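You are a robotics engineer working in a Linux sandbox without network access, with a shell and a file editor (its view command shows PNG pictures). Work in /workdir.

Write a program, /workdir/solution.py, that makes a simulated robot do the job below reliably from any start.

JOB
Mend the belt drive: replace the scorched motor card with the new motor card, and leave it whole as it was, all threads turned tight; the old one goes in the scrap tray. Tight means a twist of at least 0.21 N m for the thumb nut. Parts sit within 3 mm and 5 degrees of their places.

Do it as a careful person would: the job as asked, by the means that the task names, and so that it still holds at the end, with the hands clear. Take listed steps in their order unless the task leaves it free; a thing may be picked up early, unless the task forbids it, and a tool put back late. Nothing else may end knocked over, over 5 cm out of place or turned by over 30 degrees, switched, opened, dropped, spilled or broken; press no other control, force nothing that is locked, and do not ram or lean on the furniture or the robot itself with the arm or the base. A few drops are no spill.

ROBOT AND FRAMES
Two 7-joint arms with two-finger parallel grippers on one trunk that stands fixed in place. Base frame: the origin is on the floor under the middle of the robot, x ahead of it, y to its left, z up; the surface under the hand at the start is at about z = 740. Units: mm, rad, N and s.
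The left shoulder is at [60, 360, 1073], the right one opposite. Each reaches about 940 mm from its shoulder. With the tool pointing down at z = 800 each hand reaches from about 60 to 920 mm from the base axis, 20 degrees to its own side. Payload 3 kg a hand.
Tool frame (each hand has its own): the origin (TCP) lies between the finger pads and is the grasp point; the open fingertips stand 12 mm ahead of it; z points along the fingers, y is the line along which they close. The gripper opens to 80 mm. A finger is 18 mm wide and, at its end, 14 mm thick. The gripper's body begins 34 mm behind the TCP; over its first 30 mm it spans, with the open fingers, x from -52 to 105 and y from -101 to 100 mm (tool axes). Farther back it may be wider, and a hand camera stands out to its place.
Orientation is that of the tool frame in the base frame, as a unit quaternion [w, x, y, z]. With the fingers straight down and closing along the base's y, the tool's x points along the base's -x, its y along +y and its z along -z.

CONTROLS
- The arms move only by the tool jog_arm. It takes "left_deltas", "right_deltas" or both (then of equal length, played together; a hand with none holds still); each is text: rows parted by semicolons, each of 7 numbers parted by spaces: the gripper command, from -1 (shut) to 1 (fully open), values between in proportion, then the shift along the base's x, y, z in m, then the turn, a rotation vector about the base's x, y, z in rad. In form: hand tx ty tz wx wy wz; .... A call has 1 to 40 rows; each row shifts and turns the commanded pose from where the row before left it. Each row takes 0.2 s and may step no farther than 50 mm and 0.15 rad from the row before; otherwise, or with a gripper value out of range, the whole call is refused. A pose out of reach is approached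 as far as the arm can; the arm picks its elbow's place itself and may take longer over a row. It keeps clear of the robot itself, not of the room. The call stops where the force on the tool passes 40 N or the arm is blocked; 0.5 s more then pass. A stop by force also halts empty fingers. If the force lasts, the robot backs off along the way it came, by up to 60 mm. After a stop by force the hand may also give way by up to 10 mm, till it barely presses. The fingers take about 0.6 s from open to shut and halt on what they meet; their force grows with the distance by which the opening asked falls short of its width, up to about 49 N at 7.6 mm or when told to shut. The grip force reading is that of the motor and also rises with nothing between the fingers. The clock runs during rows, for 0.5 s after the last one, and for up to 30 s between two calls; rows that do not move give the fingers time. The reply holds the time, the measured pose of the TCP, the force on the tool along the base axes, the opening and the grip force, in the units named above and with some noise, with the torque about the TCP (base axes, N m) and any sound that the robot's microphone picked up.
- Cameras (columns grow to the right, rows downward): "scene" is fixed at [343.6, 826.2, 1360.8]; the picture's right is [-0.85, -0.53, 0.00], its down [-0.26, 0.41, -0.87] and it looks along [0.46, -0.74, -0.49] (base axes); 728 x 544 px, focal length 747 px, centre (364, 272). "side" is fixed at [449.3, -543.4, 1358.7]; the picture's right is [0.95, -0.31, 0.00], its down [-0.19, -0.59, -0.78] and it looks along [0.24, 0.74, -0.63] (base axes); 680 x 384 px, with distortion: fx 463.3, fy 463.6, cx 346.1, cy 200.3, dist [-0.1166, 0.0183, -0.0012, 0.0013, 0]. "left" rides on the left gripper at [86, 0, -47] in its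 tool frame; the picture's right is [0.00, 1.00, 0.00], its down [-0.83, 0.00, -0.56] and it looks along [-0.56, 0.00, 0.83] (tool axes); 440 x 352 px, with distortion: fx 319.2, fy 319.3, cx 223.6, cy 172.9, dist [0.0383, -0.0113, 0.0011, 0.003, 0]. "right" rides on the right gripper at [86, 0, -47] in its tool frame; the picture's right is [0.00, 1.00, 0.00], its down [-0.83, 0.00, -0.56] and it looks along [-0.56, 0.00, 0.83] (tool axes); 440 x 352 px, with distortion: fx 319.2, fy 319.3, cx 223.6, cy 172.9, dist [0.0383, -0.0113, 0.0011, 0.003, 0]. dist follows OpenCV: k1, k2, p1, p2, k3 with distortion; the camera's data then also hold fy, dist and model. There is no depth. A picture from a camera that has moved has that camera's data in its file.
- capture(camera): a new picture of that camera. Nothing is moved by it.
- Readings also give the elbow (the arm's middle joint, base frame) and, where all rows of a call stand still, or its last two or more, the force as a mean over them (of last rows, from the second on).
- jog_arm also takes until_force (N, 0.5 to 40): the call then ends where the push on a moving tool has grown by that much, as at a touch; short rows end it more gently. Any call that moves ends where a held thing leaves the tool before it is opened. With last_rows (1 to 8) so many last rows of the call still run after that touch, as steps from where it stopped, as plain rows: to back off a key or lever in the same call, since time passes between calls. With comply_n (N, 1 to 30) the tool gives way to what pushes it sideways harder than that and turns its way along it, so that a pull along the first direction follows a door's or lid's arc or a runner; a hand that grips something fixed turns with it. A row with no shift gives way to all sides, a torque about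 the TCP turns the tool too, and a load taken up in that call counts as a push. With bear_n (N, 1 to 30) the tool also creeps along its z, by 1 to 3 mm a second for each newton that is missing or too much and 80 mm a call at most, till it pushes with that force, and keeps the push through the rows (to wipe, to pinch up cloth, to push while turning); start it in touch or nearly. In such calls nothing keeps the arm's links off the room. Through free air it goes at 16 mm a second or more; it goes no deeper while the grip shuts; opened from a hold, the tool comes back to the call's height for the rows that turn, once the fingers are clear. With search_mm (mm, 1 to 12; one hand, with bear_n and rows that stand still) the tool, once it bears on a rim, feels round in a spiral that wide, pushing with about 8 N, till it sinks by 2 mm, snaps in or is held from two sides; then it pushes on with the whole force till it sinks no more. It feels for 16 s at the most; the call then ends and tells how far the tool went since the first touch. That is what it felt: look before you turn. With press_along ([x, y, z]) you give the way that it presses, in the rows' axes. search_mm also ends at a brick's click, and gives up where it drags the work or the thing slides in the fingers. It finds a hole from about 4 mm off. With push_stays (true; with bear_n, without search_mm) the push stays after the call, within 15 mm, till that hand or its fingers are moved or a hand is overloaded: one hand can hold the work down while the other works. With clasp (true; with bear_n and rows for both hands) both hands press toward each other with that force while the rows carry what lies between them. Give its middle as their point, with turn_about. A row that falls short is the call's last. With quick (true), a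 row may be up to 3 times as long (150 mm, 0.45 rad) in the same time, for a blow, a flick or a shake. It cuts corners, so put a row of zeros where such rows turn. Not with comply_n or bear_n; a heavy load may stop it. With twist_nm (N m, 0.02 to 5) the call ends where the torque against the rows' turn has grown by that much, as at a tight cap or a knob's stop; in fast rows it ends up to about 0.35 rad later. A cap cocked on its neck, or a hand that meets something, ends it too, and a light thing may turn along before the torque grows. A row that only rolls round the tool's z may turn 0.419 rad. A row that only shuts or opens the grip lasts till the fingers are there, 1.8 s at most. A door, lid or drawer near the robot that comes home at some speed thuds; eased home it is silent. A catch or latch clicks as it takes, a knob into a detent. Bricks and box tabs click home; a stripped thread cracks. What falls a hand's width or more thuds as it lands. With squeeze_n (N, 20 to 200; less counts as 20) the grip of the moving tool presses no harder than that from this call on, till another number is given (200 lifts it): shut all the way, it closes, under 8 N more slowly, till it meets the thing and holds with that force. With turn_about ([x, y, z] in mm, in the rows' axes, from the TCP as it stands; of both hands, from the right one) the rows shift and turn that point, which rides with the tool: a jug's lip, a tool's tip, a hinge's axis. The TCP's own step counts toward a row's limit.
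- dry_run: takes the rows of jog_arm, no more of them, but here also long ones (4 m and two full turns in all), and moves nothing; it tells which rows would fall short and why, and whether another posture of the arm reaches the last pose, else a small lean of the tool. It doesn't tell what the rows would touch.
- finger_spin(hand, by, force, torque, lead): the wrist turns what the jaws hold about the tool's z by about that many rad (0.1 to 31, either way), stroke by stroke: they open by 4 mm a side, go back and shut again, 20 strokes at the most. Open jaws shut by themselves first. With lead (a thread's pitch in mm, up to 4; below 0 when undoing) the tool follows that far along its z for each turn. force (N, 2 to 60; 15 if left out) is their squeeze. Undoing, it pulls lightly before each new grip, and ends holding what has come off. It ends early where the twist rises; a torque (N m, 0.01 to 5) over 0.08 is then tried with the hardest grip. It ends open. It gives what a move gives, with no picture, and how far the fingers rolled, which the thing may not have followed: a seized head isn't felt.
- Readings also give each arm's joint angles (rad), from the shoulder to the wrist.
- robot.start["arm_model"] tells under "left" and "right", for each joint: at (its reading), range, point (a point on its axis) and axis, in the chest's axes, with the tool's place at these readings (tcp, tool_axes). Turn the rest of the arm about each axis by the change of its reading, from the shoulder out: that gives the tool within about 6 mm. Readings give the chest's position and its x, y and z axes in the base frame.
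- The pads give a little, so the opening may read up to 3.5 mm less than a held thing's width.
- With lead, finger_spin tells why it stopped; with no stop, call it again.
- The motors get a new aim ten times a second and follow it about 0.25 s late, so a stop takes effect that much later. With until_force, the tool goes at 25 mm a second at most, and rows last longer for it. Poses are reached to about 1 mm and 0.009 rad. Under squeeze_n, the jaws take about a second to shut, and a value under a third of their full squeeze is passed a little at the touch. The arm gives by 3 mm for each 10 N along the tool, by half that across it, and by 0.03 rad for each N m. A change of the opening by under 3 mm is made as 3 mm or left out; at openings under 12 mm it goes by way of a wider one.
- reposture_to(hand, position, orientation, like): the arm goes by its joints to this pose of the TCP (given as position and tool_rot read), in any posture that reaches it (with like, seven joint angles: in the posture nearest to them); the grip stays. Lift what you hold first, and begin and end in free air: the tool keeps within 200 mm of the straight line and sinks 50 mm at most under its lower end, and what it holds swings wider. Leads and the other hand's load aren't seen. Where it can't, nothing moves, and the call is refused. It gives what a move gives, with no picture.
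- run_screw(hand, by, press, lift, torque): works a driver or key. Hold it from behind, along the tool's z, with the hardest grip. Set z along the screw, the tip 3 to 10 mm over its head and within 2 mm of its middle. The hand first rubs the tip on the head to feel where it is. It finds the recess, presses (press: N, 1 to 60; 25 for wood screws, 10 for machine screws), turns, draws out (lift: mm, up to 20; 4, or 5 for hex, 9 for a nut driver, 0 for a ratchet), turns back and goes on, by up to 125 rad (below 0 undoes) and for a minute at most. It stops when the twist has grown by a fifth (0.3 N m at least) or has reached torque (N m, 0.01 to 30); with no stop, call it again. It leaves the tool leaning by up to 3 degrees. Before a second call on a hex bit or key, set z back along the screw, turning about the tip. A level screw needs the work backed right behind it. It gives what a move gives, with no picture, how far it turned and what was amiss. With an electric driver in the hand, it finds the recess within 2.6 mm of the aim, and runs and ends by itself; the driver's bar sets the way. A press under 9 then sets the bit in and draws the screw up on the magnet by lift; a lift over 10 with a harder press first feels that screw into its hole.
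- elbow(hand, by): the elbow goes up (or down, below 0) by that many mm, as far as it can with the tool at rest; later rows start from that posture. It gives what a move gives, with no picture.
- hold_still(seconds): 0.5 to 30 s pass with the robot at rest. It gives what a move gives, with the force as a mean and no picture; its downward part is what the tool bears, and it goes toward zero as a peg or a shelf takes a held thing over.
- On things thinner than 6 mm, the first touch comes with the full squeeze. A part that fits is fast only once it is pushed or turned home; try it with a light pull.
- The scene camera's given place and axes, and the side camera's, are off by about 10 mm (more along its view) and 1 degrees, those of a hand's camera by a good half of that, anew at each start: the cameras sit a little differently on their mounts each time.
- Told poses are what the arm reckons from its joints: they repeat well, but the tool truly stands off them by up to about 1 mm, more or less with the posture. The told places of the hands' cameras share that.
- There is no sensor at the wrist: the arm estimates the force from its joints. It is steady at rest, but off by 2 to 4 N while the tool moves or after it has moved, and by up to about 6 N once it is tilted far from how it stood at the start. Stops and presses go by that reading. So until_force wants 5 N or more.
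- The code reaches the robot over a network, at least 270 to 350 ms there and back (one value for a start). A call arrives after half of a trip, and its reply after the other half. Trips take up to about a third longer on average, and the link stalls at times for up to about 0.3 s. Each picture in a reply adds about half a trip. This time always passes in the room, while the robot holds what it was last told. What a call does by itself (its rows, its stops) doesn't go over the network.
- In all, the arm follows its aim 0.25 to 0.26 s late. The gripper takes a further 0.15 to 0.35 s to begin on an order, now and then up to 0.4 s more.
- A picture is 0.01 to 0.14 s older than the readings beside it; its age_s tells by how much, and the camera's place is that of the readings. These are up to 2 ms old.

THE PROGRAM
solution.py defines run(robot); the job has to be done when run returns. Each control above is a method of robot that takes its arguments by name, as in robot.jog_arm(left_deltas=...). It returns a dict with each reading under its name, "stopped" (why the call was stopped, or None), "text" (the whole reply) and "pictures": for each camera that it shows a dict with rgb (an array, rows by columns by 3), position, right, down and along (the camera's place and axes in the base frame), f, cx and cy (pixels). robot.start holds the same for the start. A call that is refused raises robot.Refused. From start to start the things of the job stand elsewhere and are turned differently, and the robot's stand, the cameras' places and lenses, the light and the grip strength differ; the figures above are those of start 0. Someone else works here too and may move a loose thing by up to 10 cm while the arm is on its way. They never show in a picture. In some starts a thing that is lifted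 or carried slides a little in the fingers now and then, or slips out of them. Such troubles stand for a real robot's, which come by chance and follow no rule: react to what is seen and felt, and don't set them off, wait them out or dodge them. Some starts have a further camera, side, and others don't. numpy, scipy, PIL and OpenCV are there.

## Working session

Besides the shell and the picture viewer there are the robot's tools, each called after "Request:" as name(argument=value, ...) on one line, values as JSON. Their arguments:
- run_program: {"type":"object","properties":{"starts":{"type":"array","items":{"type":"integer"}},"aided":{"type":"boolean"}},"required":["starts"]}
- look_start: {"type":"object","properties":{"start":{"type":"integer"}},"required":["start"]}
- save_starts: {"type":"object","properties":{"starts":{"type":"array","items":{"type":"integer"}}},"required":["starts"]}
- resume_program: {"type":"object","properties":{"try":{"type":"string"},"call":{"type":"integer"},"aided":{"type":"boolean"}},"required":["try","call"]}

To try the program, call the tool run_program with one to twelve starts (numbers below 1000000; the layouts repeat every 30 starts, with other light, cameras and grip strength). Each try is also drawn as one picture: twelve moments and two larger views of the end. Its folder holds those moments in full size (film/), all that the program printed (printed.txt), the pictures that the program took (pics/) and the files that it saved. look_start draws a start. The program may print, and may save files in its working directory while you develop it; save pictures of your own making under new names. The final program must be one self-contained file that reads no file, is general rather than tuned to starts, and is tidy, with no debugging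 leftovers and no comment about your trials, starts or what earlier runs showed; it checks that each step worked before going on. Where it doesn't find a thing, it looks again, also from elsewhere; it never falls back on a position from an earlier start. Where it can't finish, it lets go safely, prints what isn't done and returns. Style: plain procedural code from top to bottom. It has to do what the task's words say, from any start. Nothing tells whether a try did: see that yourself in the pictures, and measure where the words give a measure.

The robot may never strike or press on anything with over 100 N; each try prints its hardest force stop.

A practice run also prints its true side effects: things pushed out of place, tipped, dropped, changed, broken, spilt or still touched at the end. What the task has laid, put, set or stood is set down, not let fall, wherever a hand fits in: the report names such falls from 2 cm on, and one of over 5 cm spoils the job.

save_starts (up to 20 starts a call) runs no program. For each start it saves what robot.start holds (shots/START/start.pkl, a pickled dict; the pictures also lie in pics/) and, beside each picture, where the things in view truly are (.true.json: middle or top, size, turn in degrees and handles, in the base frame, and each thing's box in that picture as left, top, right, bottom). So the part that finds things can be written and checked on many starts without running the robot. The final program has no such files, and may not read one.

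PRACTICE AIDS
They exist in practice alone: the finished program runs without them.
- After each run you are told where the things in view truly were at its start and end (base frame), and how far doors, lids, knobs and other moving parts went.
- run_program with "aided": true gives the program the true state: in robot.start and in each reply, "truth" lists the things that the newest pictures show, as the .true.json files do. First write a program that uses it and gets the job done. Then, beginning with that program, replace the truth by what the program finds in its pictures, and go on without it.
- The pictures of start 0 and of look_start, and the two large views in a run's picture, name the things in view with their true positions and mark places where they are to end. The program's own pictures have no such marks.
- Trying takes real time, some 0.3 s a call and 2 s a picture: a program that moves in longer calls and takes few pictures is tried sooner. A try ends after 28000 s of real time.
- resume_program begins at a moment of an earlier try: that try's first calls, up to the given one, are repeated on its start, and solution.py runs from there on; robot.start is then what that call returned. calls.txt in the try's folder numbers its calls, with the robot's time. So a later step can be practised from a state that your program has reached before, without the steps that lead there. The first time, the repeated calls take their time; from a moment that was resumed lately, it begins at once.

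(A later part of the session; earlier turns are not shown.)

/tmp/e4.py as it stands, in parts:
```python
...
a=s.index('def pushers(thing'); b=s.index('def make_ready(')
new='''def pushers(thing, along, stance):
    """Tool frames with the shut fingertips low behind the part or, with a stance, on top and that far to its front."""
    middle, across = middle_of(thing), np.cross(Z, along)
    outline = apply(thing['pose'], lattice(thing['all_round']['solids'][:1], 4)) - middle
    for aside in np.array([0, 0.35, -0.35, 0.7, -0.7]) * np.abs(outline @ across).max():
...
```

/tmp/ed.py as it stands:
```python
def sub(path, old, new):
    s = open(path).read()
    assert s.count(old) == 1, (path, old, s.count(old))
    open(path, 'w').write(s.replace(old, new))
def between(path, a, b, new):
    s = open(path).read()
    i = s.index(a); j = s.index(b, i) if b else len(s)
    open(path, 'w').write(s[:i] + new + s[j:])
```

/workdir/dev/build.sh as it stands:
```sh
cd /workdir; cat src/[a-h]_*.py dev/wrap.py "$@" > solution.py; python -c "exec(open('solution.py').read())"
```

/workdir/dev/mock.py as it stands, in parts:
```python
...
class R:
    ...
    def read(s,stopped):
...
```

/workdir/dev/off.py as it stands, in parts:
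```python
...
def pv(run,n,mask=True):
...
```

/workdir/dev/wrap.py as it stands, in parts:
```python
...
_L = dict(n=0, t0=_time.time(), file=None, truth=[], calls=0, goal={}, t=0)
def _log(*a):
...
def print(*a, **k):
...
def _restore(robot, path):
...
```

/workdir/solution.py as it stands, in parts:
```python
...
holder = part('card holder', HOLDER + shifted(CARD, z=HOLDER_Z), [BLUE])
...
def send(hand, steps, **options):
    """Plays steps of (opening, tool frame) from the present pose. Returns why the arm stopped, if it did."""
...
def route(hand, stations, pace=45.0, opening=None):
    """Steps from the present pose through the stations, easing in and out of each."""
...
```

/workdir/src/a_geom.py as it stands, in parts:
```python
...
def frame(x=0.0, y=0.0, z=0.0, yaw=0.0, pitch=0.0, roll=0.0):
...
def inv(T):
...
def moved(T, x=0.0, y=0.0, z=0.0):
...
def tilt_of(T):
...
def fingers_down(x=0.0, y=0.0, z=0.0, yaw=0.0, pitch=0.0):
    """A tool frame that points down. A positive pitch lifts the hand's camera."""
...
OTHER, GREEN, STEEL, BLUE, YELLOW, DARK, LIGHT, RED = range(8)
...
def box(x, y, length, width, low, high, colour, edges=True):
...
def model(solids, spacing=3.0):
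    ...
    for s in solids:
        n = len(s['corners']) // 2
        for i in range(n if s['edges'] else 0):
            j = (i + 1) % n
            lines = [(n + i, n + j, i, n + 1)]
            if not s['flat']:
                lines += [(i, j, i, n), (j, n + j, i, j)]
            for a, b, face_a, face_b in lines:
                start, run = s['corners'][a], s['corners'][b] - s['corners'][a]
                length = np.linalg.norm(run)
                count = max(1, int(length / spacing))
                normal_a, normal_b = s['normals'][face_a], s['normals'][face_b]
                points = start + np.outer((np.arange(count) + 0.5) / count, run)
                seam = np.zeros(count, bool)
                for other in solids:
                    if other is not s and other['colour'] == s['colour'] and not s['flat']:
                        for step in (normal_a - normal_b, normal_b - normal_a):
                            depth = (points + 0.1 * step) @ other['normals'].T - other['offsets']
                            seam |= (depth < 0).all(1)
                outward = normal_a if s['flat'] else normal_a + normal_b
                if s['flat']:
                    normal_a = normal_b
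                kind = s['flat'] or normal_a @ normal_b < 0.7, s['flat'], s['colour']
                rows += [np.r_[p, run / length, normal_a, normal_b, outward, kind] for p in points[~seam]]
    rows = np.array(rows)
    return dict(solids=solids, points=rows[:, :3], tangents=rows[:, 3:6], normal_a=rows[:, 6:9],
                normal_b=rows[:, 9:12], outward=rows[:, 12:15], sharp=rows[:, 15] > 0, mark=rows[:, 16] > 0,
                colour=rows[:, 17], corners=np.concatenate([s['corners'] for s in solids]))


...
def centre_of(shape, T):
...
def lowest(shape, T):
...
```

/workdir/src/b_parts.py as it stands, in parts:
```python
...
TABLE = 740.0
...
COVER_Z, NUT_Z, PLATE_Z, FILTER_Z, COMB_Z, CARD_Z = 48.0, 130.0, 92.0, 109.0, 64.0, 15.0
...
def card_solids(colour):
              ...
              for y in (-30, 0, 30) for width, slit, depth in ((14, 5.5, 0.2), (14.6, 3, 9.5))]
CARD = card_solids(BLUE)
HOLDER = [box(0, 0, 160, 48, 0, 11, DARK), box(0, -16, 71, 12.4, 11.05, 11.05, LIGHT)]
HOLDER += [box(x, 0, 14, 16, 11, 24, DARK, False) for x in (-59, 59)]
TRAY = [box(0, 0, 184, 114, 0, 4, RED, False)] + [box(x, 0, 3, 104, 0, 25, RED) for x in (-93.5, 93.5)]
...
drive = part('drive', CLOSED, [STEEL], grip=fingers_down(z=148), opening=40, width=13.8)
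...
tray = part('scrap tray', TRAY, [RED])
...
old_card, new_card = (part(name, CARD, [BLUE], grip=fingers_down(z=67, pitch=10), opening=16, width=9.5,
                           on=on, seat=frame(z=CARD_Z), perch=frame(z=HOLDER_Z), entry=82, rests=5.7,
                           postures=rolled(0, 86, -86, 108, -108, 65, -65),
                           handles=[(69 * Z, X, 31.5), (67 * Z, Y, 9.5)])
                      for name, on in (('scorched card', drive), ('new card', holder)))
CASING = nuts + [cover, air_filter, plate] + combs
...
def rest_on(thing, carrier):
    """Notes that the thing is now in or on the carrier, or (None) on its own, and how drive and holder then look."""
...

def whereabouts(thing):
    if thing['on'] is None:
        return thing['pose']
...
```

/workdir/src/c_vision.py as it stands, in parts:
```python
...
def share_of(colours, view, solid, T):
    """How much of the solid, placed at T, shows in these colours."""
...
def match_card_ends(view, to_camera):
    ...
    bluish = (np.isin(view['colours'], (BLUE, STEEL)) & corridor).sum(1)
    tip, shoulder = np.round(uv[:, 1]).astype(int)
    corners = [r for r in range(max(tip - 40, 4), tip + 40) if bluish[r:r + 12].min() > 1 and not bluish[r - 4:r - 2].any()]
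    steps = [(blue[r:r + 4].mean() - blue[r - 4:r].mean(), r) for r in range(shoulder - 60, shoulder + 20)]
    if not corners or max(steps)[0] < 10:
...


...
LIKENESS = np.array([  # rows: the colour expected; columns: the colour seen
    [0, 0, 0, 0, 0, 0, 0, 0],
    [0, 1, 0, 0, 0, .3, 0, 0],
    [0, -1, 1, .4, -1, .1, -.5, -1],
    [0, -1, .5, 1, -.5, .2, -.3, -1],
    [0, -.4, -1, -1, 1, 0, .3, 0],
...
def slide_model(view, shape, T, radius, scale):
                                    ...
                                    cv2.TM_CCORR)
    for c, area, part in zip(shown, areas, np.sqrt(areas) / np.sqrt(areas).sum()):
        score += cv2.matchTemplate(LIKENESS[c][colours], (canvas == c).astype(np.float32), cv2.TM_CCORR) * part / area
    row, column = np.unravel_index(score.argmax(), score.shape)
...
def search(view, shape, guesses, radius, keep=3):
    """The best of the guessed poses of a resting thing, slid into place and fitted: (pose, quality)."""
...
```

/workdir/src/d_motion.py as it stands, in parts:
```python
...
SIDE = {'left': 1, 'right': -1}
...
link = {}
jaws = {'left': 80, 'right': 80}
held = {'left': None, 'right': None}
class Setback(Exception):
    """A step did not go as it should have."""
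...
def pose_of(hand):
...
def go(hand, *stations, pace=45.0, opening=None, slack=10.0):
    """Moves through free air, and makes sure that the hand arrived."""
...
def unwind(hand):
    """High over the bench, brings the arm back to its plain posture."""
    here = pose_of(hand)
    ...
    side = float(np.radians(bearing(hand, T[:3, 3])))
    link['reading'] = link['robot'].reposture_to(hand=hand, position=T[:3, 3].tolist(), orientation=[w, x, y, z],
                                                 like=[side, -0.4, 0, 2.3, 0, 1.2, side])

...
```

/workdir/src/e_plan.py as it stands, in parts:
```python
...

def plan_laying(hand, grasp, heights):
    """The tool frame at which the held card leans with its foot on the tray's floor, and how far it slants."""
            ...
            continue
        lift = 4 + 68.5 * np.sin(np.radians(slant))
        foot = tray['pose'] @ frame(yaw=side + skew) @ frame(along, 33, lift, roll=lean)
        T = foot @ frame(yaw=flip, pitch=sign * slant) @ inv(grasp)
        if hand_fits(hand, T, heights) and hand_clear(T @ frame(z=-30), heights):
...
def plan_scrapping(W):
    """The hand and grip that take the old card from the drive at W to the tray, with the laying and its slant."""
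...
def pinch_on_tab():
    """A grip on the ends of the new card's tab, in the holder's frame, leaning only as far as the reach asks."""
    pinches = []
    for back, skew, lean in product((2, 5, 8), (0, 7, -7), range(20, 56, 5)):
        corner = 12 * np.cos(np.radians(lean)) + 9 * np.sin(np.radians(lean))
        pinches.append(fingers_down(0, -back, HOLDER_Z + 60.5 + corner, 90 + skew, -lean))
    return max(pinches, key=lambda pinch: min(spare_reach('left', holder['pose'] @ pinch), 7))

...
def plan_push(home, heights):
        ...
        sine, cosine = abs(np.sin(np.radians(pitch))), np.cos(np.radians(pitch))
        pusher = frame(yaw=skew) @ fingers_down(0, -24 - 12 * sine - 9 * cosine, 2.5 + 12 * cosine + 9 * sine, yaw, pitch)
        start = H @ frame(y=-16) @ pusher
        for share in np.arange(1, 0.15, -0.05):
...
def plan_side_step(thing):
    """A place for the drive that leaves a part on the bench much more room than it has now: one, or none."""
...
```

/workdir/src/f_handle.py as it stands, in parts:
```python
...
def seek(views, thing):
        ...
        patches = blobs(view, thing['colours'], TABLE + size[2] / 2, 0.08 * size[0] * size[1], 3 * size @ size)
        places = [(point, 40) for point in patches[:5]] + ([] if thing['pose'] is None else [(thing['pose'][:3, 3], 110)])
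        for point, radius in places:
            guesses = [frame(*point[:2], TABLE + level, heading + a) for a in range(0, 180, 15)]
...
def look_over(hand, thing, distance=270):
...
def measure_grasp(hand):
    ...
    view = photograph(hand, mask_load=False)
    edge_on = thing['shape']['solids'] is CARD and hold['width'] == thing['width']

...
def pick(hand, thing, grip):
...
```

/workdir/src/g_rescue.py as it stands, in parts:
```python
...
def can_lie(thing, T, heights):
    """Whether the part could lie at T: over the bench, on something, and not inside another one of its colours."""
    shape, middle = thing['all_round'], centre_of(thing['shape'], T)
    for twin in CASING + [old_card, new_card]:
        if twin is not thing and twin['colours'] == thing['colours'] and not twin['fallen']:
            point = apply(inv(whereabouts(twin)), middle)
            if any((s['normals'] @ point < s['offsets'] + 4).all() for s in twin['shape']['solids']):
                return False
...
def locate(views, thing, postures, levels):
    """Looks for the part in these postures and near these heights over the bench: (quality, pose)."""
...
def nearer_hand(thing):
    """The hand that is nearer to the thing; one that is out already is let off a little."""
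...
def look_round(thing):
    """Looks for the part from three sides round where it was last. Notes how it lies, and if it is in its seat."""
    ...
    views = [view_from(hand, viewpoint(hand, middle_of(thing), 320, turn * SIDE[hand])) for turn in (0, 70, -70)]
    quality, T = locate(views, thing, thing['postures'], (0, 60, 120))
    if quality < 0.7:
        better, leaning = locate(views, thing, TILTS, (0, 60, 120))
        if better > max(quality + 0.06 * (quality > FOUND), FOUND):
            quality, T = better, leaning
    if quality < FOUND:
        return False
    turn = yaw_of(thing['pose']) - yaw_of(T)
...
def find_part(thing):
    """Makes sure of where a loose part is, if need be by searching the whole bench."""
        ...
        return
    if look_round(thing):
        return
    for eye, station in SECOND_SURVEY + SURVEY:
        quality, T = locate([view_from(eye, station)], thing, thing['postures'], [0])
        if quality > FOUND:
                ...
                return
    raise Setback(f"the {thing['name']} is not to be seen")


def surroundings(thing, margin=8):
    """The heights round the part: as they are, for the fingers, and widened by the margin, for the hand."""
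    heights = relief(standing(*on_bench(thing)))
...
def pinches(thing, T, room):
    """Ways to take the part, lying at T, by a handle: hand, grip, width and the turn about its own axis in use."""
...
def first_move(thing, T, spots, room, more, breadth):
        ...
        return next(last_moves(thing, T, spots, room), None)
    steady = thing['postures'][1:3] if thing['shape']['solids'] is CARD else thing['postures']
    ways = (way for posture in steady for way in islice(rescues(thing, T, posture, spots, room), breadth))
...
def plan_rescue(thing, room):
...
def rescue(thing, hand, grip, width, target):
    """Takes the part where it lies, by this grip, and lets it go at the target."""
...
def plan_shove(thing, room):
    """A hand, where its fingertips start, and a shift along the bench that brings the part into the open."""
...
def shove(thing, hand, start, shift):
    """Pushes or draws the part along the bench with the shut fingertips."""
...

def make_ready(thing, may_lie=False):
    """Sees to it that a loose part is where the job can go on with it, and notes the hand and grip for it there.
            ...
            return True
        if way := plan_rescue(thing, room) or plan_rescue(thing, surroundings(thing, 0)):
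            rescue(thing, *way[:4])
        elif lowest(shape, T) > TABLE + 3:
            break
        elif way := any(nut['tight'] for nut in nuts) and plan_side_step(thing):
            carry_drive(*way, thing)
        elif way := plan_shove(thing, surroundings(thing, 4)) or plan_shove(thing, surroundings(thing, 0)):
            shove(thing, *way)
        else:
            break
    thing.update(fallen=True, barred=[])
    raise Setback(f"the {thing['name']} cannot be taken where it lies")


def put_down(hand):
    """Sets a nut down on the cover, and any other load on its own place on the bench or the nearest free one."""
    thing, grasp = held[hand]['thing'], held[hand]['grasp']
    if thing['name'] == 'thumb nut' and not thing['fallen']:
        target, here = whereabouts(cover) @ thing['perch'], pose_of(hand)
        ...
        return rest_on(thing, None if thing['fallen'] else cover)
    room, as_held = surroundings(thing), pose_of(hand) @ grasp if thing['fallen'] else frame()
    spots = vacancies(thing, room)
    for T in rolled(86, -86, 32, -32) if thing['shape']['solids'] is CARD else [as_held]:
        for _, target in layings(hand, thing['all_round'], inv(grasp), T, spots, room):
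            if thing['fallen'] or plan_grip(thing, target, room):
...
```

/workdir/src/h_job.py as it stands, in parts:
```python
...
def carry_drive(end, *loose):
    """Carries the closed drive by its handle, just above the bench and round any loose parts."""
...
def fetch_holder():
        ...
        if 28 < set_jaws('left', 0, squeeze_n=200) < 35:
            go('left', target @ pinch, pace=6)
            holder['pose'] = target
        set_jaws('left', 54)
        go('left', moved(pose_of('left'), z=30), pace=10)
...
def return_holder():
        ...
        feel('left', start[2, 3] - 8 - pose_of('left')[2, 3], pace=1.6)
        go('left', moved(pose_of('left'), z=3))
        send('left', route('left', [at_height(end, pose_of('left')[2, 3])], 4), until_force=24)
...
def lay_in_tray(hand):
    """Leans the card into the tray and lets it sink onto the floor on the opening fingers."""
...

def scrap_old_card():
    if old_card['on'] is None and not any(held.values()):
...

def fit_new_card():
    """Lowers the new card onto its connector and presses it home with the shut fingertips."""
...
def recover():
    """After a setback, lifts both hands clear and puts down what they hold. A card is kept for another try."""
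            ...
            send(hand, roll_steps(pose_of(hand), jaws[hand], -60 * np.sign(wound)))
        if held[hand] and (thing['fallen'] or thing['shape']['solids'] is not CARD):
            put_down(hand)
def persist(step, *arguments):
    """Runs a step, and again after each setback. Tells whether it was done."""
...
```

```bash
cd /workdir && cat > /tmp/e2.py <<'E'
exec(open('/tmp/ed.py').read())
g='src/g_rescue.py'
sub(g,'''    shape, middle = thing['all_round'], centre_of(thing['shape'], T)
    for twin''','''    shape, middle = thing['all_round'], centre_of(thing['shape'], T)
    margin = 25 if is_card(thing) else 4
    for twin''')
sub(g,"< s['offsets'] + 4).all()","< s['offsets'] + margin).all()")
sub(g,'''    quality, T = locate(views, thing, thing['postures'], (0, 60, 120))
    if quality < 0.7:
''','''    quality, T = locate(views, thing, thing['postures'], (0, 60, 120))
    if quality < 0.7 and is_card(thing):  # of a card that has dropped into its slot, only the tab is out of the shade
        slot = drive['pose'] @ thing['seat'] @ frame(z=thing['rests'])
        if min(share_of([BLUE], view, TAB, slot) for view in views) > 0.14:
            quality, T = 1.0, slot
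    if quality < 0.7:
''')
sub(g,'''    if look_round(thing):
        return
    for eye, station''','''    if look_round(thing):
        return
    last_seen = thing['pose']
    for eye, station''')
sub(g,'''                return
    raise Setback(f"the {thing['name']} is not to be seen")


def surroundings''','''                return
    thing['pose'] = last_seen
    raise Setback(f"the {thing['name']} is not to be seen")


def surroundings''')
sub(g,"if thing['shape']['solids'] is CARD else thing['postures']","if is_card(thing) else thing['postures']")
sub(g,"if thing['shape']['solids'] is CARD else [as_held]","if is_card(thing) else [as_held]")
sub(g,'''def make_ready(thing, may_lie=False):''','''def move_on(thing):
    """Makes one move with a part that is of no use where it lies: takes it up, makes room round it, or shoves it."""
    on_the_bench = lowest(thing['all_round'], thing['pose']) < TABLE + 3
    if way := plan_rescue(thing, surroundings(thing)) or plan_rescue(thing, surroundings(thing, 0)):
        rescue(thing, *way[:4])
    elif way := on_the_bench and any(nut['tight'] for nut in nuts) and plan_side_step(thing):
        carry_drive(*way, thing)
    elif way := on_the_bench and (plan_shove(thing, surroundings(thing, 4)) or plan_shove(thing, surroundings(thing, 0))):
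        shove(thing, *way)
    else:
        thing.update(fallen=True, barred=[])
        raise Setback(f"the {thing['name']} cannot be taken where it lies")


def make_ready(thing, may_lie=False):''')
sub(g,'''        if way := plan_rescue(thing, room) or plan_rescue(thing, surroundings(thing, 0)):
            rescue(thing, *way[:4])
        elif lowest(shape, T) > TABLE + 3:
            break
        elif way := any(nut['tight'] for nut in nuts) and plan_side_step(thing):
            carry_drive(*way, thing)
        elif way := plan_shove(thing, surroundings(thing, 4)) or plan_shove(thing, surroundings(thing, 0)):
            shove(thing, *way)
        else:
            break
    thing.update(fallen=True, barred=[])
    raise Setback(f"the {thing['name']} cannot be taken where it lies")
''','''        move_on(thing)
    raise Setback(f"the {thing['name']} is not yet fit to be taken")
''')
sub('src/f_handle.py',"edge_on = thing['shape']['solids'] is CARD and","edge_on = is_card(thing) and")
b='src/b_parts.py'
sub(b,"CARD = card_solids(BLUE)\n","CARD = card_solids(BLUE)\nTAB = CARD[1]\n")
sub(b,'''def whereabouts(thing):''','''def is_card(thing):
    return thing['shape']['solids'] is CARD


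def whereabouts(thing):''')
h='src/h_job.py'
sub(h,"(thing['fallen'] or thing['shape']['solids'] is not CARD)","(thing['fallen'] or not is_card(thing))")
s=open(h).read(); a=s.index('def scrap_old_card'); e=s.index('def fit_new_card')
s=s[:a]+'''def card_in_tray():
    view = look_over(nearer_hand(tray), tray)
    return share_of([RED], view, box(0, 0, 170, 100, 7, 7, RED), tray['pose']) < 0.7


def scrap_old_card():
    if old_card['on'] is None and not any(held.values()):
        if card_in_tray():
            return
        find_part(old_card)
        if old_card['on'] is drive:
            old_card['seat'] = frame(z=CARD_Z + old_card['rests'])
        else:
            move_on(old_card)
    if old_card['on'] is drive:
        hand, grip = plan_scrapping(drive['pose'])[:2]
        pick(hand, old_card, grip)
    for hand in SIDE:
        if held[hand]:
            lay_in_tray(hand)
    if not card_in_tray():
        raise Setback('the scorched card is not in the tray')


'''+s[e:]
open(h,'w').write(s)
sub(h,"go('left', moved(pose_of('left'), z=3))","go('left', moved(pose_of('left'), z=1.5))")
sub('src/d_motion.py','''    link['reading'] = link['robot'].reposture_to(hand=hand, position=T[:3, 3].tolist(), orientation=[w, x, y, z],
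                                                 like=[side, -0.4, 0, 2.3, 0, 1.2, side])''','''    with suppress(link['robot'].Refused):
        link['reading'] = link['robot'].reposture_to(hand=hand, position=T[:3, 3].tolist(), orientation=[w, x, y, z],
                                                     like=[side, -0.4, 0, 2.3, 0, 1.2, side])''')
sub('src/d_motion.py','"""High over the bench, brings the arm back to its plain posture."""','"""High over the bench, brings the arm back to its plain posture, if there is a way to it from here."""')
E
python /tmp/e2.py; grep -n "is CARD\|is not CARD" src/*.py
cat > dev/e17.py <<'E'
def _run(robot):
    _restore(robot, '036_start100/state11.pkl'); _L['calls'] = 221
    rest_on(old_card, None); old_card.update(fallen=True, pose=frame(622.4, 39.7, 740, -90.3)); jaws.update(right=0, left=80)
    drive['pose'] = frame(623.6, 39.4, 740, -90.2)
    recover()
    for step in [(scrap_old_card,), (fit_new_card,)] + [(refit, t) for t in CASING[:1:-1]] + [(refit_nut,)] * 2 + [(return_holder,), (return_drive,), (withdraw,)]:
        ok = persist(*step)
        _log('done', ok)
        if not ok: break
E
sh dev/build.sh dev/e17.py; sed -n 218,224p runs/036_start100/calls.txt | cut -c1-140
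```

```text
src/b_parts.py:106:    return thing['shape']['solids'] is CARD
218 553.8 s jog_arm
219 557.6 s jog_arm
220 559.0 s jog_arm
221 561.4 s jog_arm
222 562.6 s jog_arm
223 566.9 s jog_arm
224 568.4 s jog_arm
```

```bash
cd /workdir && cat > dev/e17.py <<'E'
def _run(robot):
    _restore(robot, '036_start100/state11.pkl'); _L['calls'] = 221
    rest_on(old_card, None); old_card.update(fallen=True, pose=frame(622.4, 39.7, 740, -90.3)); jaws.update(right=0, left=80)
    drive['pose'] = frame(623.6, 39.4, 740, -90.2)
    recover()
    for step in [(scrap_old_card,), (fit_new_card,), (withdraw,)]:
        ok = persist(*step)
        _log('done', ok)
        if not ok: break
E
sh dev/build.sh dev/e17.py
```

```text
(no output)
```

Request:
resume_program(try="036_start100", call=221, aided=true)

```text
start 100: the program ran to its end; ended at 722 s after 62 calls; force stops 0; side effects: none; picture: runs/037_start100/film.png
truly, at the start (base frame, mm): drive chassis middle [767.0, 89.0, 810.0], turned -72.0 degrees; drive cover middle [767.0, 89.0, 842.0], turned -72.0 degrees; motor card middle [834.0, 404.0, 781.0], turned -67.0 degrees; thumb nut middle [743.0, 162.0, 878.0], turned -72.0 degrees; thumb nut middle [790.0, 15.0, 878.0], turned -72.0 degrees; scrap top [743.0, -176.0, 744.0], turned -65.0 degrees; card holder middle [834.0, 404.0, 752.0], turned -67.0 degrees
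truly, at the end (base frame, mm): drive chassis middle [623.0, 40.0, 810.0], turned -90.0 degrees; card comb middle [633.0, -479.0, 749.0], turned -90.0 degrees; card comb middle [632.0, 564.0, 749.0], turned -90.0 degrees; fan plate middle [609.0, -335.0, 750.0], turned -90.0 degrees; air filter middle [632.0, 468.0, 747.0], turned -90.0 degrees; drive cover middle [632.0, 251.0, 794.0], turned -90.0 degrees; speed card middle [653.0, 40.0, 791.0], turned -90.0 degrees; motor card middle [623.0, 39.0, 791.0], turned -90.0 degrees; brake card middle [593.0, 40.0, 791.0], turned -90.0 degrees; thumb nut middle [633.0, 297.0, 830.0], turned -46.0 degrees; thumb nut middle [631.0, 206.0, 830.0], turned -32.0 degrees; scorched motor card middle [762.0, -168.0, 747.0], turned -65.0 degrees; scrap top [743.0, -176.0, 744.0], turned -65.0 degrees; loupe middle [610.0, -730.0, 767.0], turned -90.0 degrees
sim 722 real 1269 calls 283 pics 15
```

```bash
cd /workdir; grep -v TRUE runs/037_start100/log.txt | head -42 | cut -c1-170
```

```text
#222 563/995 r set_jaws<recover [622.8, 40.2, 858.7] y90 l10 e 0.1 -0.1 -0.2|-0.2 0.0 0.0 F 1 -1 -2 Tz -0.05 w 10.1 0.1 j-101 -62 122 -75 
#223 567/1000 r feel<recover [623.0, 40.2, 934.8] y90 l10 e 0.2 0.0 0.2|-0.0 0.0 0.0 F 2 -3 -3 Tz 0.0 w 10.1 0.2 j-100 -57 117 -74 
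==== STEP 0 scrap_old_card  t=567 call=223
#224 569/1002 r go<unwind<travel [622.7, 40.2, 1019.5] y90 l10 e -0.3 -0.0 -0.5|0.2 -0.0 -0.0 F 0 -2 -2 Tz -0.01 w 10.1 0.0 j-100 -52 113 -73 
#225 573/1007 r unwind<travel<inspect [399.6, -520.2, 1099.7] y-0 l0 e -223.4 -560.4 79.7|7.5 -8.3 -89.5 F 1 -1 -2 Tz 0.12 w 10.1 0.0 j-30 -32 4 -27 
#226 577/1013 r go<travel<inspect [698.8, -184.5, 936.5] y15 l10 e 0.4 0.7 -0.9|0.2 -0.1 -0.1 F 1 -3 -1 Tz 0.1 w 80.1 0.0 j-4 36 24 8 
#227 PIC 1 right inspect<look_over<card_in_tray
   recognise scrap tray True (742.2 -176.4 740.0|-64.9 0.0 0.0) edge 0.80 like 0.93 share 1.00
#228 580/1018 r go<travel<look_round [577.6, 7.1, 1007.6] y35 l10 e 0.1 -0.7 1.2|0.1 -0.2 0.0 F 2 -4 -2 Tz 0.08 w 80.1 0.0 j7 28 34 10 
#229 PIC 2 right look_round<find_part<scrap_old_card
#230 583/1025 r go<travel<look_round [576.9, 71.5, 1005.9] y-35 l10 e -0.2 0.5 -0.5|0.2 0.2 -0.2 F 1 -2 -1 Tz -0.01 w 80.1 0.0 j17 29 25 75 
#231 PIC 3 right look_round<find_part<scrap_old_card
#232 588/1032 r go<travel<look_round [637.4, -14.0, 1006.3] y106 l10 e 0.4 -0.6 -0.1|-0.2 -0.1 0.1 F -1 -2 0 Tz 0.05 w 80.1 0.0 j1 34 41 -56 
#233 PIC 4 right look_round<find_part<scrap_old_card
   locate scorched card 3 7 0.48 (620.7 39.1 763.3|90.5 0.6 2.5)
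#234 606/1065 r go<travel<inspect [623.9, 39.2, 934.8] y90 l10 e 0.3 -0.2 0.2|0.3 0.2 -0.2 F 1 -1 -0 Tz 0.05 w 80.1 0.1 j10 43 36 -36 
#235 PIC 5 right inspect<reach_for<pick
   recognise drive True (623.1 38.6 740.0|-90.2 0.0 0.0) edge 0.61 like 0.56 share 0.99
#236 610/1071 r go<descend<reach_for [622.2, 40.8, 888.0] y90 l10 e -1.3 0.6 0.3|0.1 -0.1 0.4 F 1 -2 -1 Tz -0.05 w 15.7 0.0 j11 46 34 -34 
#237 611/1073 r go<settle<descend [623.7, 40.1, 849.8] y90 l10 e 0.2 -0.1 0.1|-0.1 -0.0 -0.0 F 1 -1 -0 Tz 0.02 w 15.7 0.1 j12 49 32 -33 
#238 615/1078 r feel<sink<descend [624.5, 39.8, 827.0] y90 l10 e 0.8 -0.3 -0.7|-0.1 -0.1 -0.2 F 0 -1 0 Tz 0.02 w 15.7 0.0 j13 51 31 -33 
#239 616/1080 r set_jaws<grasp<pick [623.6, 39.8, 826.9] y90 l10 e -0.9 0.0 -0.1|0.1 0.2 0.1 F -2 -2 1 Tz 0.01 w 9.5 42.8 j13 51 32 -33 
   took scorched card (623.5 40.2 760.7|-90.2 0.0 0.0) [-0.29  0.   -0.86  0.   -0.07  0.  ]
#240 621/1091 r feel<lift<pick [624.2, 39.9, 909.4] y90 l10 e 0.6 0.1 0.5|-0.1 -0.2 0.1 F 1 -2 -2 Tz -0.03 w 9.5 42.7 j11 44 35 -35 
#241 622/1095 r go<lift<pick [624.2, 39.9, 976.1] y90 l10 e 0.0 -0.0 -0.2|0.2 0.2 -0.0 F -0 -2 -3 Tz 0.1 w 9.5 42.8 j10 40 37 -37 
#242 PIC 6 right measure_grasp<pick<scrap_old_card
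   grasp scorched card [-0.29  0.   -0.86  0.   -0.07  0.  ] ['0.42', '0.34', '0.39', '0.79'] (624.1 40.4 909.9|-90.2 0.1 -0.1)
#243 626/1104 r go<travel<inspect [689.2, -190.5, 983.3] y15 l10 e 0.2 0.2 0.4|-0.3 0.3 0.1 F 2 -0 -1 Tz -0.05 w 9.5 43.4 j-5 31 25 8 
#244 PIC 7 right inspect<look_over<lay_in_tray
   recognise scrap tray True (742.2 -176.1 740.0|-64.9 0.0 0.0) edge 0.80 like 0.94 share 0.87
#245 PIC 8 right measure_grasp<lay_in_tray<scrap_old_card
   grasp scorched card [-0.29  0.   -0.86  0.   -0.07  0.  ] ['0.64', '0.65', '0.58', '0.63'] (689.4 -190.7 917.1|-164.9 -0.3 0.2)
#246 632/1119 r go<travel<lay_in_tray [746.4, -174.4, 833.9] y113 l27 e -0.5 -0.0 -0.1|0.0 0.2 -0.2 F -3 -3 1 Tz 0.09 w 9.5 43.2 j-5 43 19 -52 
#247 635/1125 r feel<lay_in_tray<scrap_old_card [746.9, -174.6, 803.2] y113 l27 e 0.5 -0.2 1.2|0.4 -0.1 -0.1 F -0 -4 3 Tz 0.19 w 9.5 43.4 j-3 47 16 -49 
#248 638/1129 r lay_in_tray<scrap_old_card [746.7, -174.7, 801.5] y113 l27 e -0.2 -0.1 -1.7|-0.4 0.3 0.1 F -0 -3 -0 Tz 0.17 w 79.5 0.0 j-3 47 16 -50 
#249 640/1132 r go<lay_in_tray<scrap_old_card [733.5, -174.9, 830.1] y113 l27 e 0.1 0.4 0.1|-0.0 -0.0 0.0 F -1 -2 -1 Tz 0.13 w 79.5 0.0 j-4 41 17 -50 
#250 645/1139 r go<travel<inspect [708.1, -184.7, 937.8] y15 l10 e -0.8 0.4 0.4|-0.2 0.1 0.2 F 2 -2 0 Tz 0.08 w 79.5 0.1 j-2 37 22 8 
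#251 PIC 9 right inspect<look_over<card_in_tray
   recognise scrap tray True (742.3 -176.3 740.0|-64.9 0.0 0.0) edge 0.81 like 0.48 share 1.00
done True
==== STEP 1 fit_new_card  t=645 call=251
#252 649/1145 r go<travel<travel [400.5, -520.5, 1099.5] y-0 l0 e 0.5 -0.5 -0.5|0.2 -0.3 -0.1 F 1 -1 0 Tz 0.15 w 79.5 0.1 j-29 -32 3 -27 
```

```bash
cd /workdir && cat src/[a-h]_*.py > /tmp/final.py && awk 'length>120{print FILENAME": "FNR": "length}' src/*.py; python -m pyflakes /tmp/final.py 2>&1 | head; python - <<'E'
import ast,re,collections
s=open('/tmp/final.py').read(); t=ast.parse(s)
names=[]
for n in t.body:
    if isinstance(n,(ast.FunctionDef,ast.ClassDef)): names.append(n.name)
    elif isinstance(n,ast.Assign):
        for x in n.targets:
            names+= [e.id for e in ast.walk(x) if isinstance(e,ast.Name)]
    elif isinstance(n,(ast.Import,ast.ImportFrom)): names+=[a.asname or a.name for a in n.names]
use=collections.Counter(e.id for e in ast.walk(t) if isinstance(e,ast.Name) and isinstance(e.ctx,ast.Load))
print('unused',[n for n in names if not use[n]])
print('dups',[n for n,c in collections.Counter(names).items() if c>1])
for f in ast.walk(t):
    if isinstance(f,ast.FunctionDef):
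        st={e.id for e in ast.walk(f) if isinstance(e,ast.Name) and isinstance(e.ctx,ast.Store)}|{a.arg for a in f.args.args}
        ld={e.id for e in ast.walk(f) if isinstance(e,ast.Name) and isinstance(e.ctx,ast.Load)}
        if st-ld-{'_'}: print('unused local',f.name,st-ld-{'_'})
        if st&set(names): print('shadow',f.name,st&set(names))
print([l.strip() for l in s.split('\n') if re.search(r'#',l)])
print(len(s.split('\n')))
E
```

```text
src/c_vision.py: 200: 124
src/e_plan.py: 170: 122
src/f_handle.py: 33: 122
src/g_rescue.py: 307: 122
python3.13: No module named pyflakes
unused []
dups []
shadow model {'run'}
shadow match_card_ends {'shoulder'}
shadow slide_model {'part'}
shadow plan_laying {'grasp', 'lift'}
shadow pinch_on_tab {'pinches'}
shadow put_down {'grasp'}
['# ---------------------------------------------------------------- frames (4 x 4, mm, degrees)', '# ---------------------------------------------------------------- solid models', '# ---------------------------------------------------------------- the parts, each with z = 0 at its foot', '# ---------------------------------------------------------------- pictures', "if hand not in white_balance:  # a camera's first picture is of the bench, whose green mat shows its colour cast", "# ---------------------------------------------------------------- fitting a model to a picture's edges", '# ---------------------------------------------------------------- searching a picture for a model', 'LIKENESS = np.array([  # rows: the colour expected; columns: the colour seen', '# ---------------------------------------------------------------- moving the arms', '# ---------------------------------------------------------------- a map of the bench, and plans made on it', 'else:  # small parts lie back from the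 edge, with room for the hand all round them', '# ---------------------------------------------------------------- finding things', 'if quality > SURE:  # parallel edges can lock a fit a few mm off, so it is tried again from all sides', 'for level, view in product((0, -16, 16), views):  # an uncalibrated camera misjudges the distance', '# ---------------------------------------------------------------- picking and placing', '# ---------------------------------------------------------------- parts that have been moved or have fallen', 'found.append((quality + 0.04 * (tilt_of(T) > 60), T))  # a part on its side shows more to bear out', 'if quality < 0.7 and is_card(thing):  # of a card that has dropped into its slot, only the tab is out of the shade', '# ---------------------------------------------------------------- the steps of the job', "longest = 110 if pinch[1, 3] > -3 else 35  # a pinch at the tab's edge lets the holder rock", "new_card['fallen'] = True  # if this second try fails too, the card is laid down and taken anew"]
2052
```

```bash
cd /workdir && cat > /tmp/t2.py <<'E'
exec(open('/workdir/dev/off.py').read())
import re
ims=[]
for d in sorted(glob.glob('/workdir/runs/036_start*')):
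    run=d.split('/')[-1]; L=open(d+'/log.txt').read().split('\n'); step=''
    if run.endswith('100'): continue
    for l in L:
        if l.startswith('===='): step=l.split()[3]
        m=re.search(r'PIC (\d+) \w+ (\S+)',l)
        if m and step=='scrap_old_card' and m.group(2).startswith('inspect<look_over<scrap'):
            st(run,12); v=pv(run,int(m.group(1)))
            q,T=locate([v],old_card,old_card['postures'],[4])
            print(run,round(q,2),centre_of(old_card['shape'],T).round(),round(tilt_of(T)),flush=True)
            ims.append(v['p']['rgb'])
ims=ims[:9]
cv2.imwrite('/workdir/v/a.png',np.vstack([np.hstack(ims[i:i+3]) for i in (0,3,6)])[...,::-1])
E
python /tmp/t2.py; grep -h 'locate new card 3' runs/0*/log.txt | cut -c1-80 | head -20
```

```text
036_start101 0.76 [ 825. -275.  747.] 85
036_start102 0.76 [ 859. -229.  749.] 85
036_start103 0.73 [ 777. -165.  748.] 86
036_start104 0.72 [ 809. -220.  747.] 85
036_start105 0.66 [ 719. -100.  747.] 85
036_start106 0.77 [ 870. -201.  747.] 85
036_start107 0.75 [ 893. -284.  748.] 85
036_start96 0.64 [ 766. -116.  747.] 85
036_start97 0.76 [ 806. -178.  748.] 85
036_start98 0.78 [800.   2. 748.] 85
036_start99 0.73 [ 792. -102.  748.] 85
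   locate new card 3 3 0.76 (818.5 361.6 750.9|123.8 3.4 -0.1)
   locate new card 3 3 0.73 (859.6 284.6 741.1|56.7 0.0 -86.0)
   locate new card 3 3 0.69 (859.1 284.1 741.1|56.6 -0.0 -86.0)
   locate new card 3 8 0.58 (815.0 314.3 740.4|59.9 -0.0 22.0)
   locate new card 3 3 0.70 (859.3 284.3 741.1|56.6 0.0 -86.0)
   locate new card 3 3 0.70 (859.2 284.3 741.1|56.6 0.0 -86.0)
   locate new card 3 8 0.60 (847.0 292.9 740.8|58.2 0.0 -45.0)
   locate new card 3 3 0.70 (859.2 284.3 741.1|56.7 0.0 -86.0)
   locate new card 3 8 0.59 (846.8 293.0 740.8|58.3 0.0 -45.0)
   locate new card 3 3 0.70 (859.4 284.2 741.1|56.6 0.0 -86.0)
   locate new card 3 3 0.70 (859.1 284.2 741.1|56.7 0.0 -86.0)
   locate new card 3 8 0.59 (846.7 292.7 740.8|58.2 0.0 -45.0)
   locate new card 3 3 0.71 (849.5 321.5 741.1|89.9 -0.0 -86.0)
   locate new card 3 3 0.66 (828.5 264.2 758.8|75.9 -6.0 -101.4)
   locate new card 3 8 0.59 (773.5 272.8 740.4|74.0 0.0 22.0)
   locate new card 3 3 0.67 (829.4 264.7 741.1|75.4 0.0 -86.0)
   locate new card 3 8 0.52 (769.2 260.8 765.7|73.9 22.0 0.0)
   locate new card 3 3 0.67 (829.4 264.9 741.1|75.5 0.0 -86.0)
   locate new card 3 8 0.53 (826.7 270.1 740.8|75.5 0.0 -45.0)
   locate new card 3 3 0.66 (829.4 264.8 741.1|75.4 0.0 -86.0)
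```

View /workdir/v/a.png

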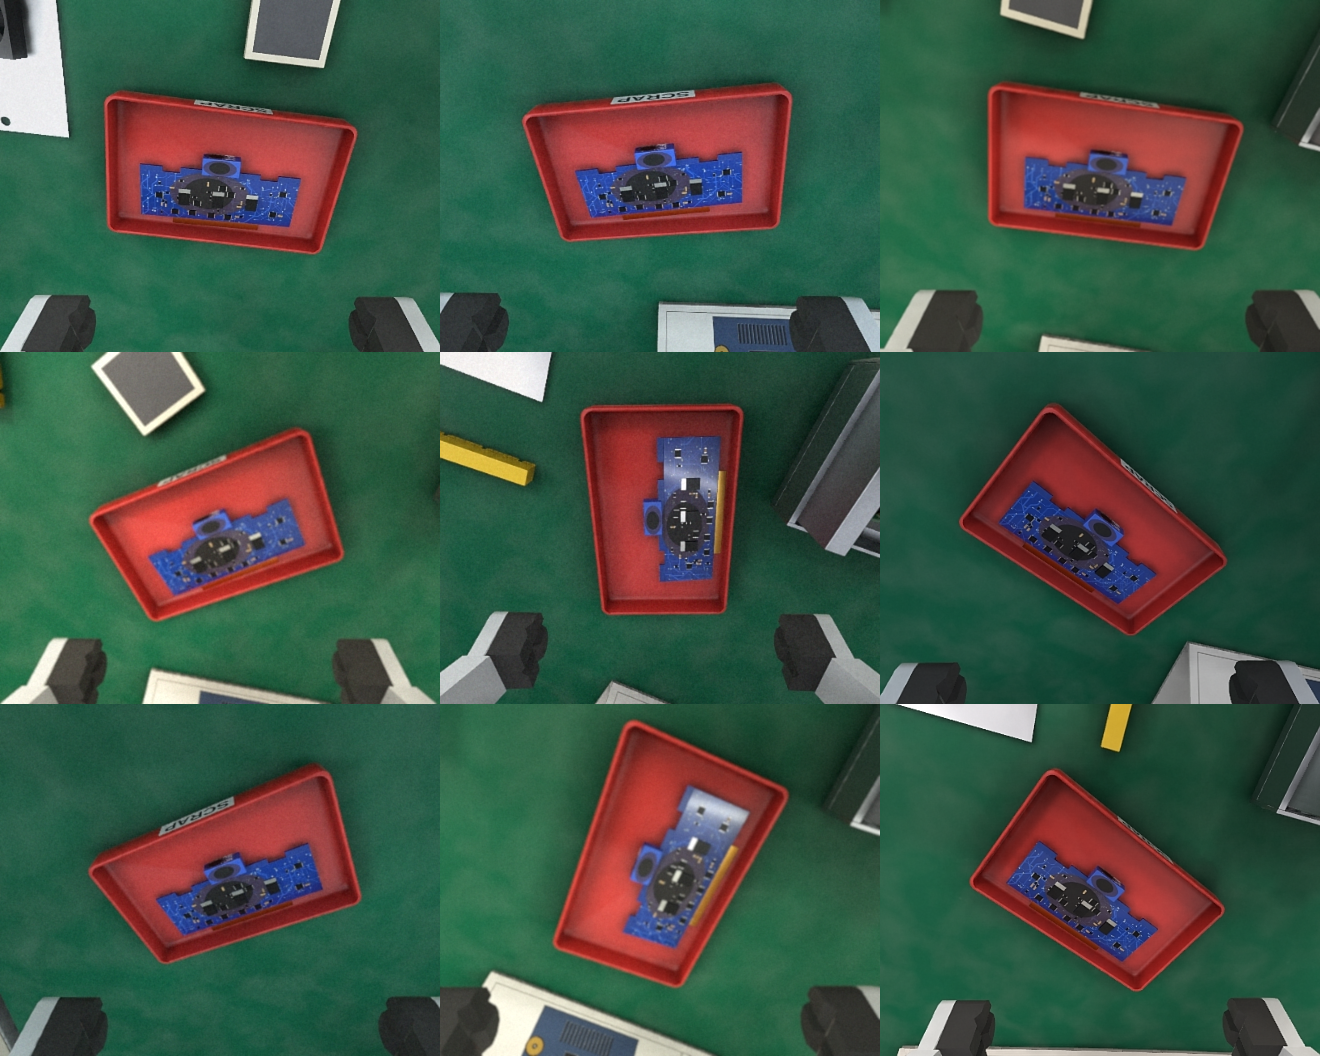

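```bash
cd /workdir && cat > /tmp/e3.py <<'E'
exec(open('/tmp/ed.py').read())
a='src/a_geom.py'
s=open(a).read()
open(a,'w').write('''"""Replaces the belt drive's scorched motor card with the new one and closes the drive again.

Things are found by fitting solid models to the hand cameras' pictures. The drive is carried within easy reach,
opened, given its new card, closed and carried back. Each step checks its outcome and is tried again after a setback.
The steps are listed in run(), at the end of the file.
"""
'''+s)
sub(a,'''                start, run = s['corners'][a], s['corners'][b] - s['corners'][a]
                length = np.linalg.norm(run)''','''                start, edge = s['corners'][a], s['corners'][b] - s['corners'][a]
                length = np.linalg.norm(edge)''')
sub(a,"/ count, run)","/ count, edge)")
sub(a,"np.r_[p, run / length,","np.r_[p, edge / length,")
c='src/c_vision.py'
sub(c,'''    tip, shoulder = np.round(uv[:, 1]).astype(int)
    corners = [r for r in range(max(tip - 40, 4), tip + 40) if bluish[r:r + 12].min() > 1 and not bluish[r - 4:r - 2].any()]
    steps = [(blue[r:r + 4].mean() - blue[r - 4:r].mean(), r) for r in range(shoulder - 60, shoulder + 20)]''',
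'''    tip, tab = np.round(uv[:, 1]).astype(int)
    corners = [r for r in range(max(tip - 40, 4), tip + 40)
               if bluish[r:r + 12].min() > 1 and not bluish[r - 4:r - 2].any()]
    steps = [(blue[r:r + 4].mean() - blue[r - 4:r].mean(), r) for r in range(tab - 60, tab + 20)]''')
sub(c,'''    for c, area, part in zip(shown, areas, np.sqrt(areas) / np.sqrt(areas).sum()):
        score += cv2.matchTemplate(LIKENESS[c][colours], (canvas == c).astype(np.float32), cv2.TM_CCORR) * part / area''',
'''    for c, weight in zip(shown, np.sqrt(areas) / np.sqrt(areas).sum() / areas):
        score += weight * cv2.matchTemplate(LIKENESS[c][colours], (canvas == c).astype(np.float32), cv2.TM_CCORR)''')
e='src/e_plan.py'
sub(e,"def plan_laying(hand, grasp, heights):","def plan_laying(hand, in_hand, heights):")
sub(e,'''        lift = 4 + 68.5 * np.sin(np.radians(slant))
        foot = tray['pose'] @ frame(yaw=side + skew) @ frame(along, 33, lift, roll=lean)
        T = foot @ frame(yaw=flip, pitch=sign * slant) @ inv(grasp)''','''        rise = 4 + 68.5 * np.sin(np.radians(slant))
        foot = tray['pose'] @ frame(yaw=side + skew) @ frame(along, 33, rise, roll=lean)
        T = foot @ frame(yaw=flip, pitch=sign * slant) @ inv(in_hand)''')
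sub(e,'''    pinches = []
    for back''','''    choices = []
    for back''')
sub(e,"        pinches.append(fingers_down(0, -back","        choices.append(fingers_down(0, -back")
sub(e,"    return max(pinches, key=lambda pinch","    return max(choices, key=lambda pinch")
sub(e,'''        pusher = frame(yaw=skew) @ fingers_down(0, -24 - 12 * sine - 9 * cosine, 2.5 + 12 * cosine + 9 * sine, yaw, pitch)
''','''        behind, height = 24 + 12 * sine + 9 * cosine, 2.5 + 12 * cosine + 9 * sine
        pusher = frame(yaw=skew) @ fingers_down(0, -behind, height, yaw, pitch)
''')
sub('src/f_handle.py','''        places = [(point, 40) for point in patches[:5]] + ([] if thing['pose'] is None else [(thing['pose'][:3, 3], 110)])
        for point, radius in places:''','''        last_seen = [] if thing['pose'] is None else [(thing['pose'][:3, 3], 110)]
        for point, radius in [(point, 40) for point in patches[:5]] + last_seen:''')
g='src/g_rescue.py'
sub(g,'''    on_the_bench = lowest(thing['all_round'], thing['pose']) < TABLE + 3
''','''    low = lowest(thing['all_round'], thing['pose']) < TABLE + 3
''')
sub(g,"elif way := on_the_bench and any","elif way := low and any")
sub(g,"elif way := on_the_bench and (plan","elif way := low and (plan")
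sub(g,"    thing, grasp = held[hand]['thing'], held[hand]['grasp']\n","    thing, in_hand = held[hand]['thing'], held[hand]['grasp']\n")
sub(g,"pose_of(hand) @ grasp if thing","pose_of(hand) @ in_hand if thing")
sub(g,"thing['all_round'], inv(grasp), T","thing['all_round'], inv(in_hand), T")
h='src/h_job.py'
sub(h,'''            go('left', target @ pinch, pace=6)
            holder['pose'] = target
''','''            send('left', route('left', [target @ pinch], 6))
            holder['pose'] = moved(start, *(pose_of('left') - goal)[:2, 3])
''')
sub(h,'''        if old_card['on'] is drive:
            old_card['seat'] =''','''        if old_card['on'] is drive:  # it has dropped back onto its connector
            old_card['seat'] =''')
E
python /tmp/e3.py; awk 'length>120{print FILENAME": "FNR": "length}' src/*.py; sh dev/build.sh && (timeout 400 python dev/mock.py 014_start37 dev/mock_extra.py | tail -3); cat src/[a-h]_*.py > solution.py; python -c "import solution" && rm -rf __pycache__; grep -n 'open(\|pickle\|truth' solution.py; wc -l solution.py; rm -rf dev/src_bak11; cp -r src dev/src_bak11
```

```text
  882  309 return_drive 
  914  321 withdraw 
end 918.300000000031 323
2059 solution.py
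```

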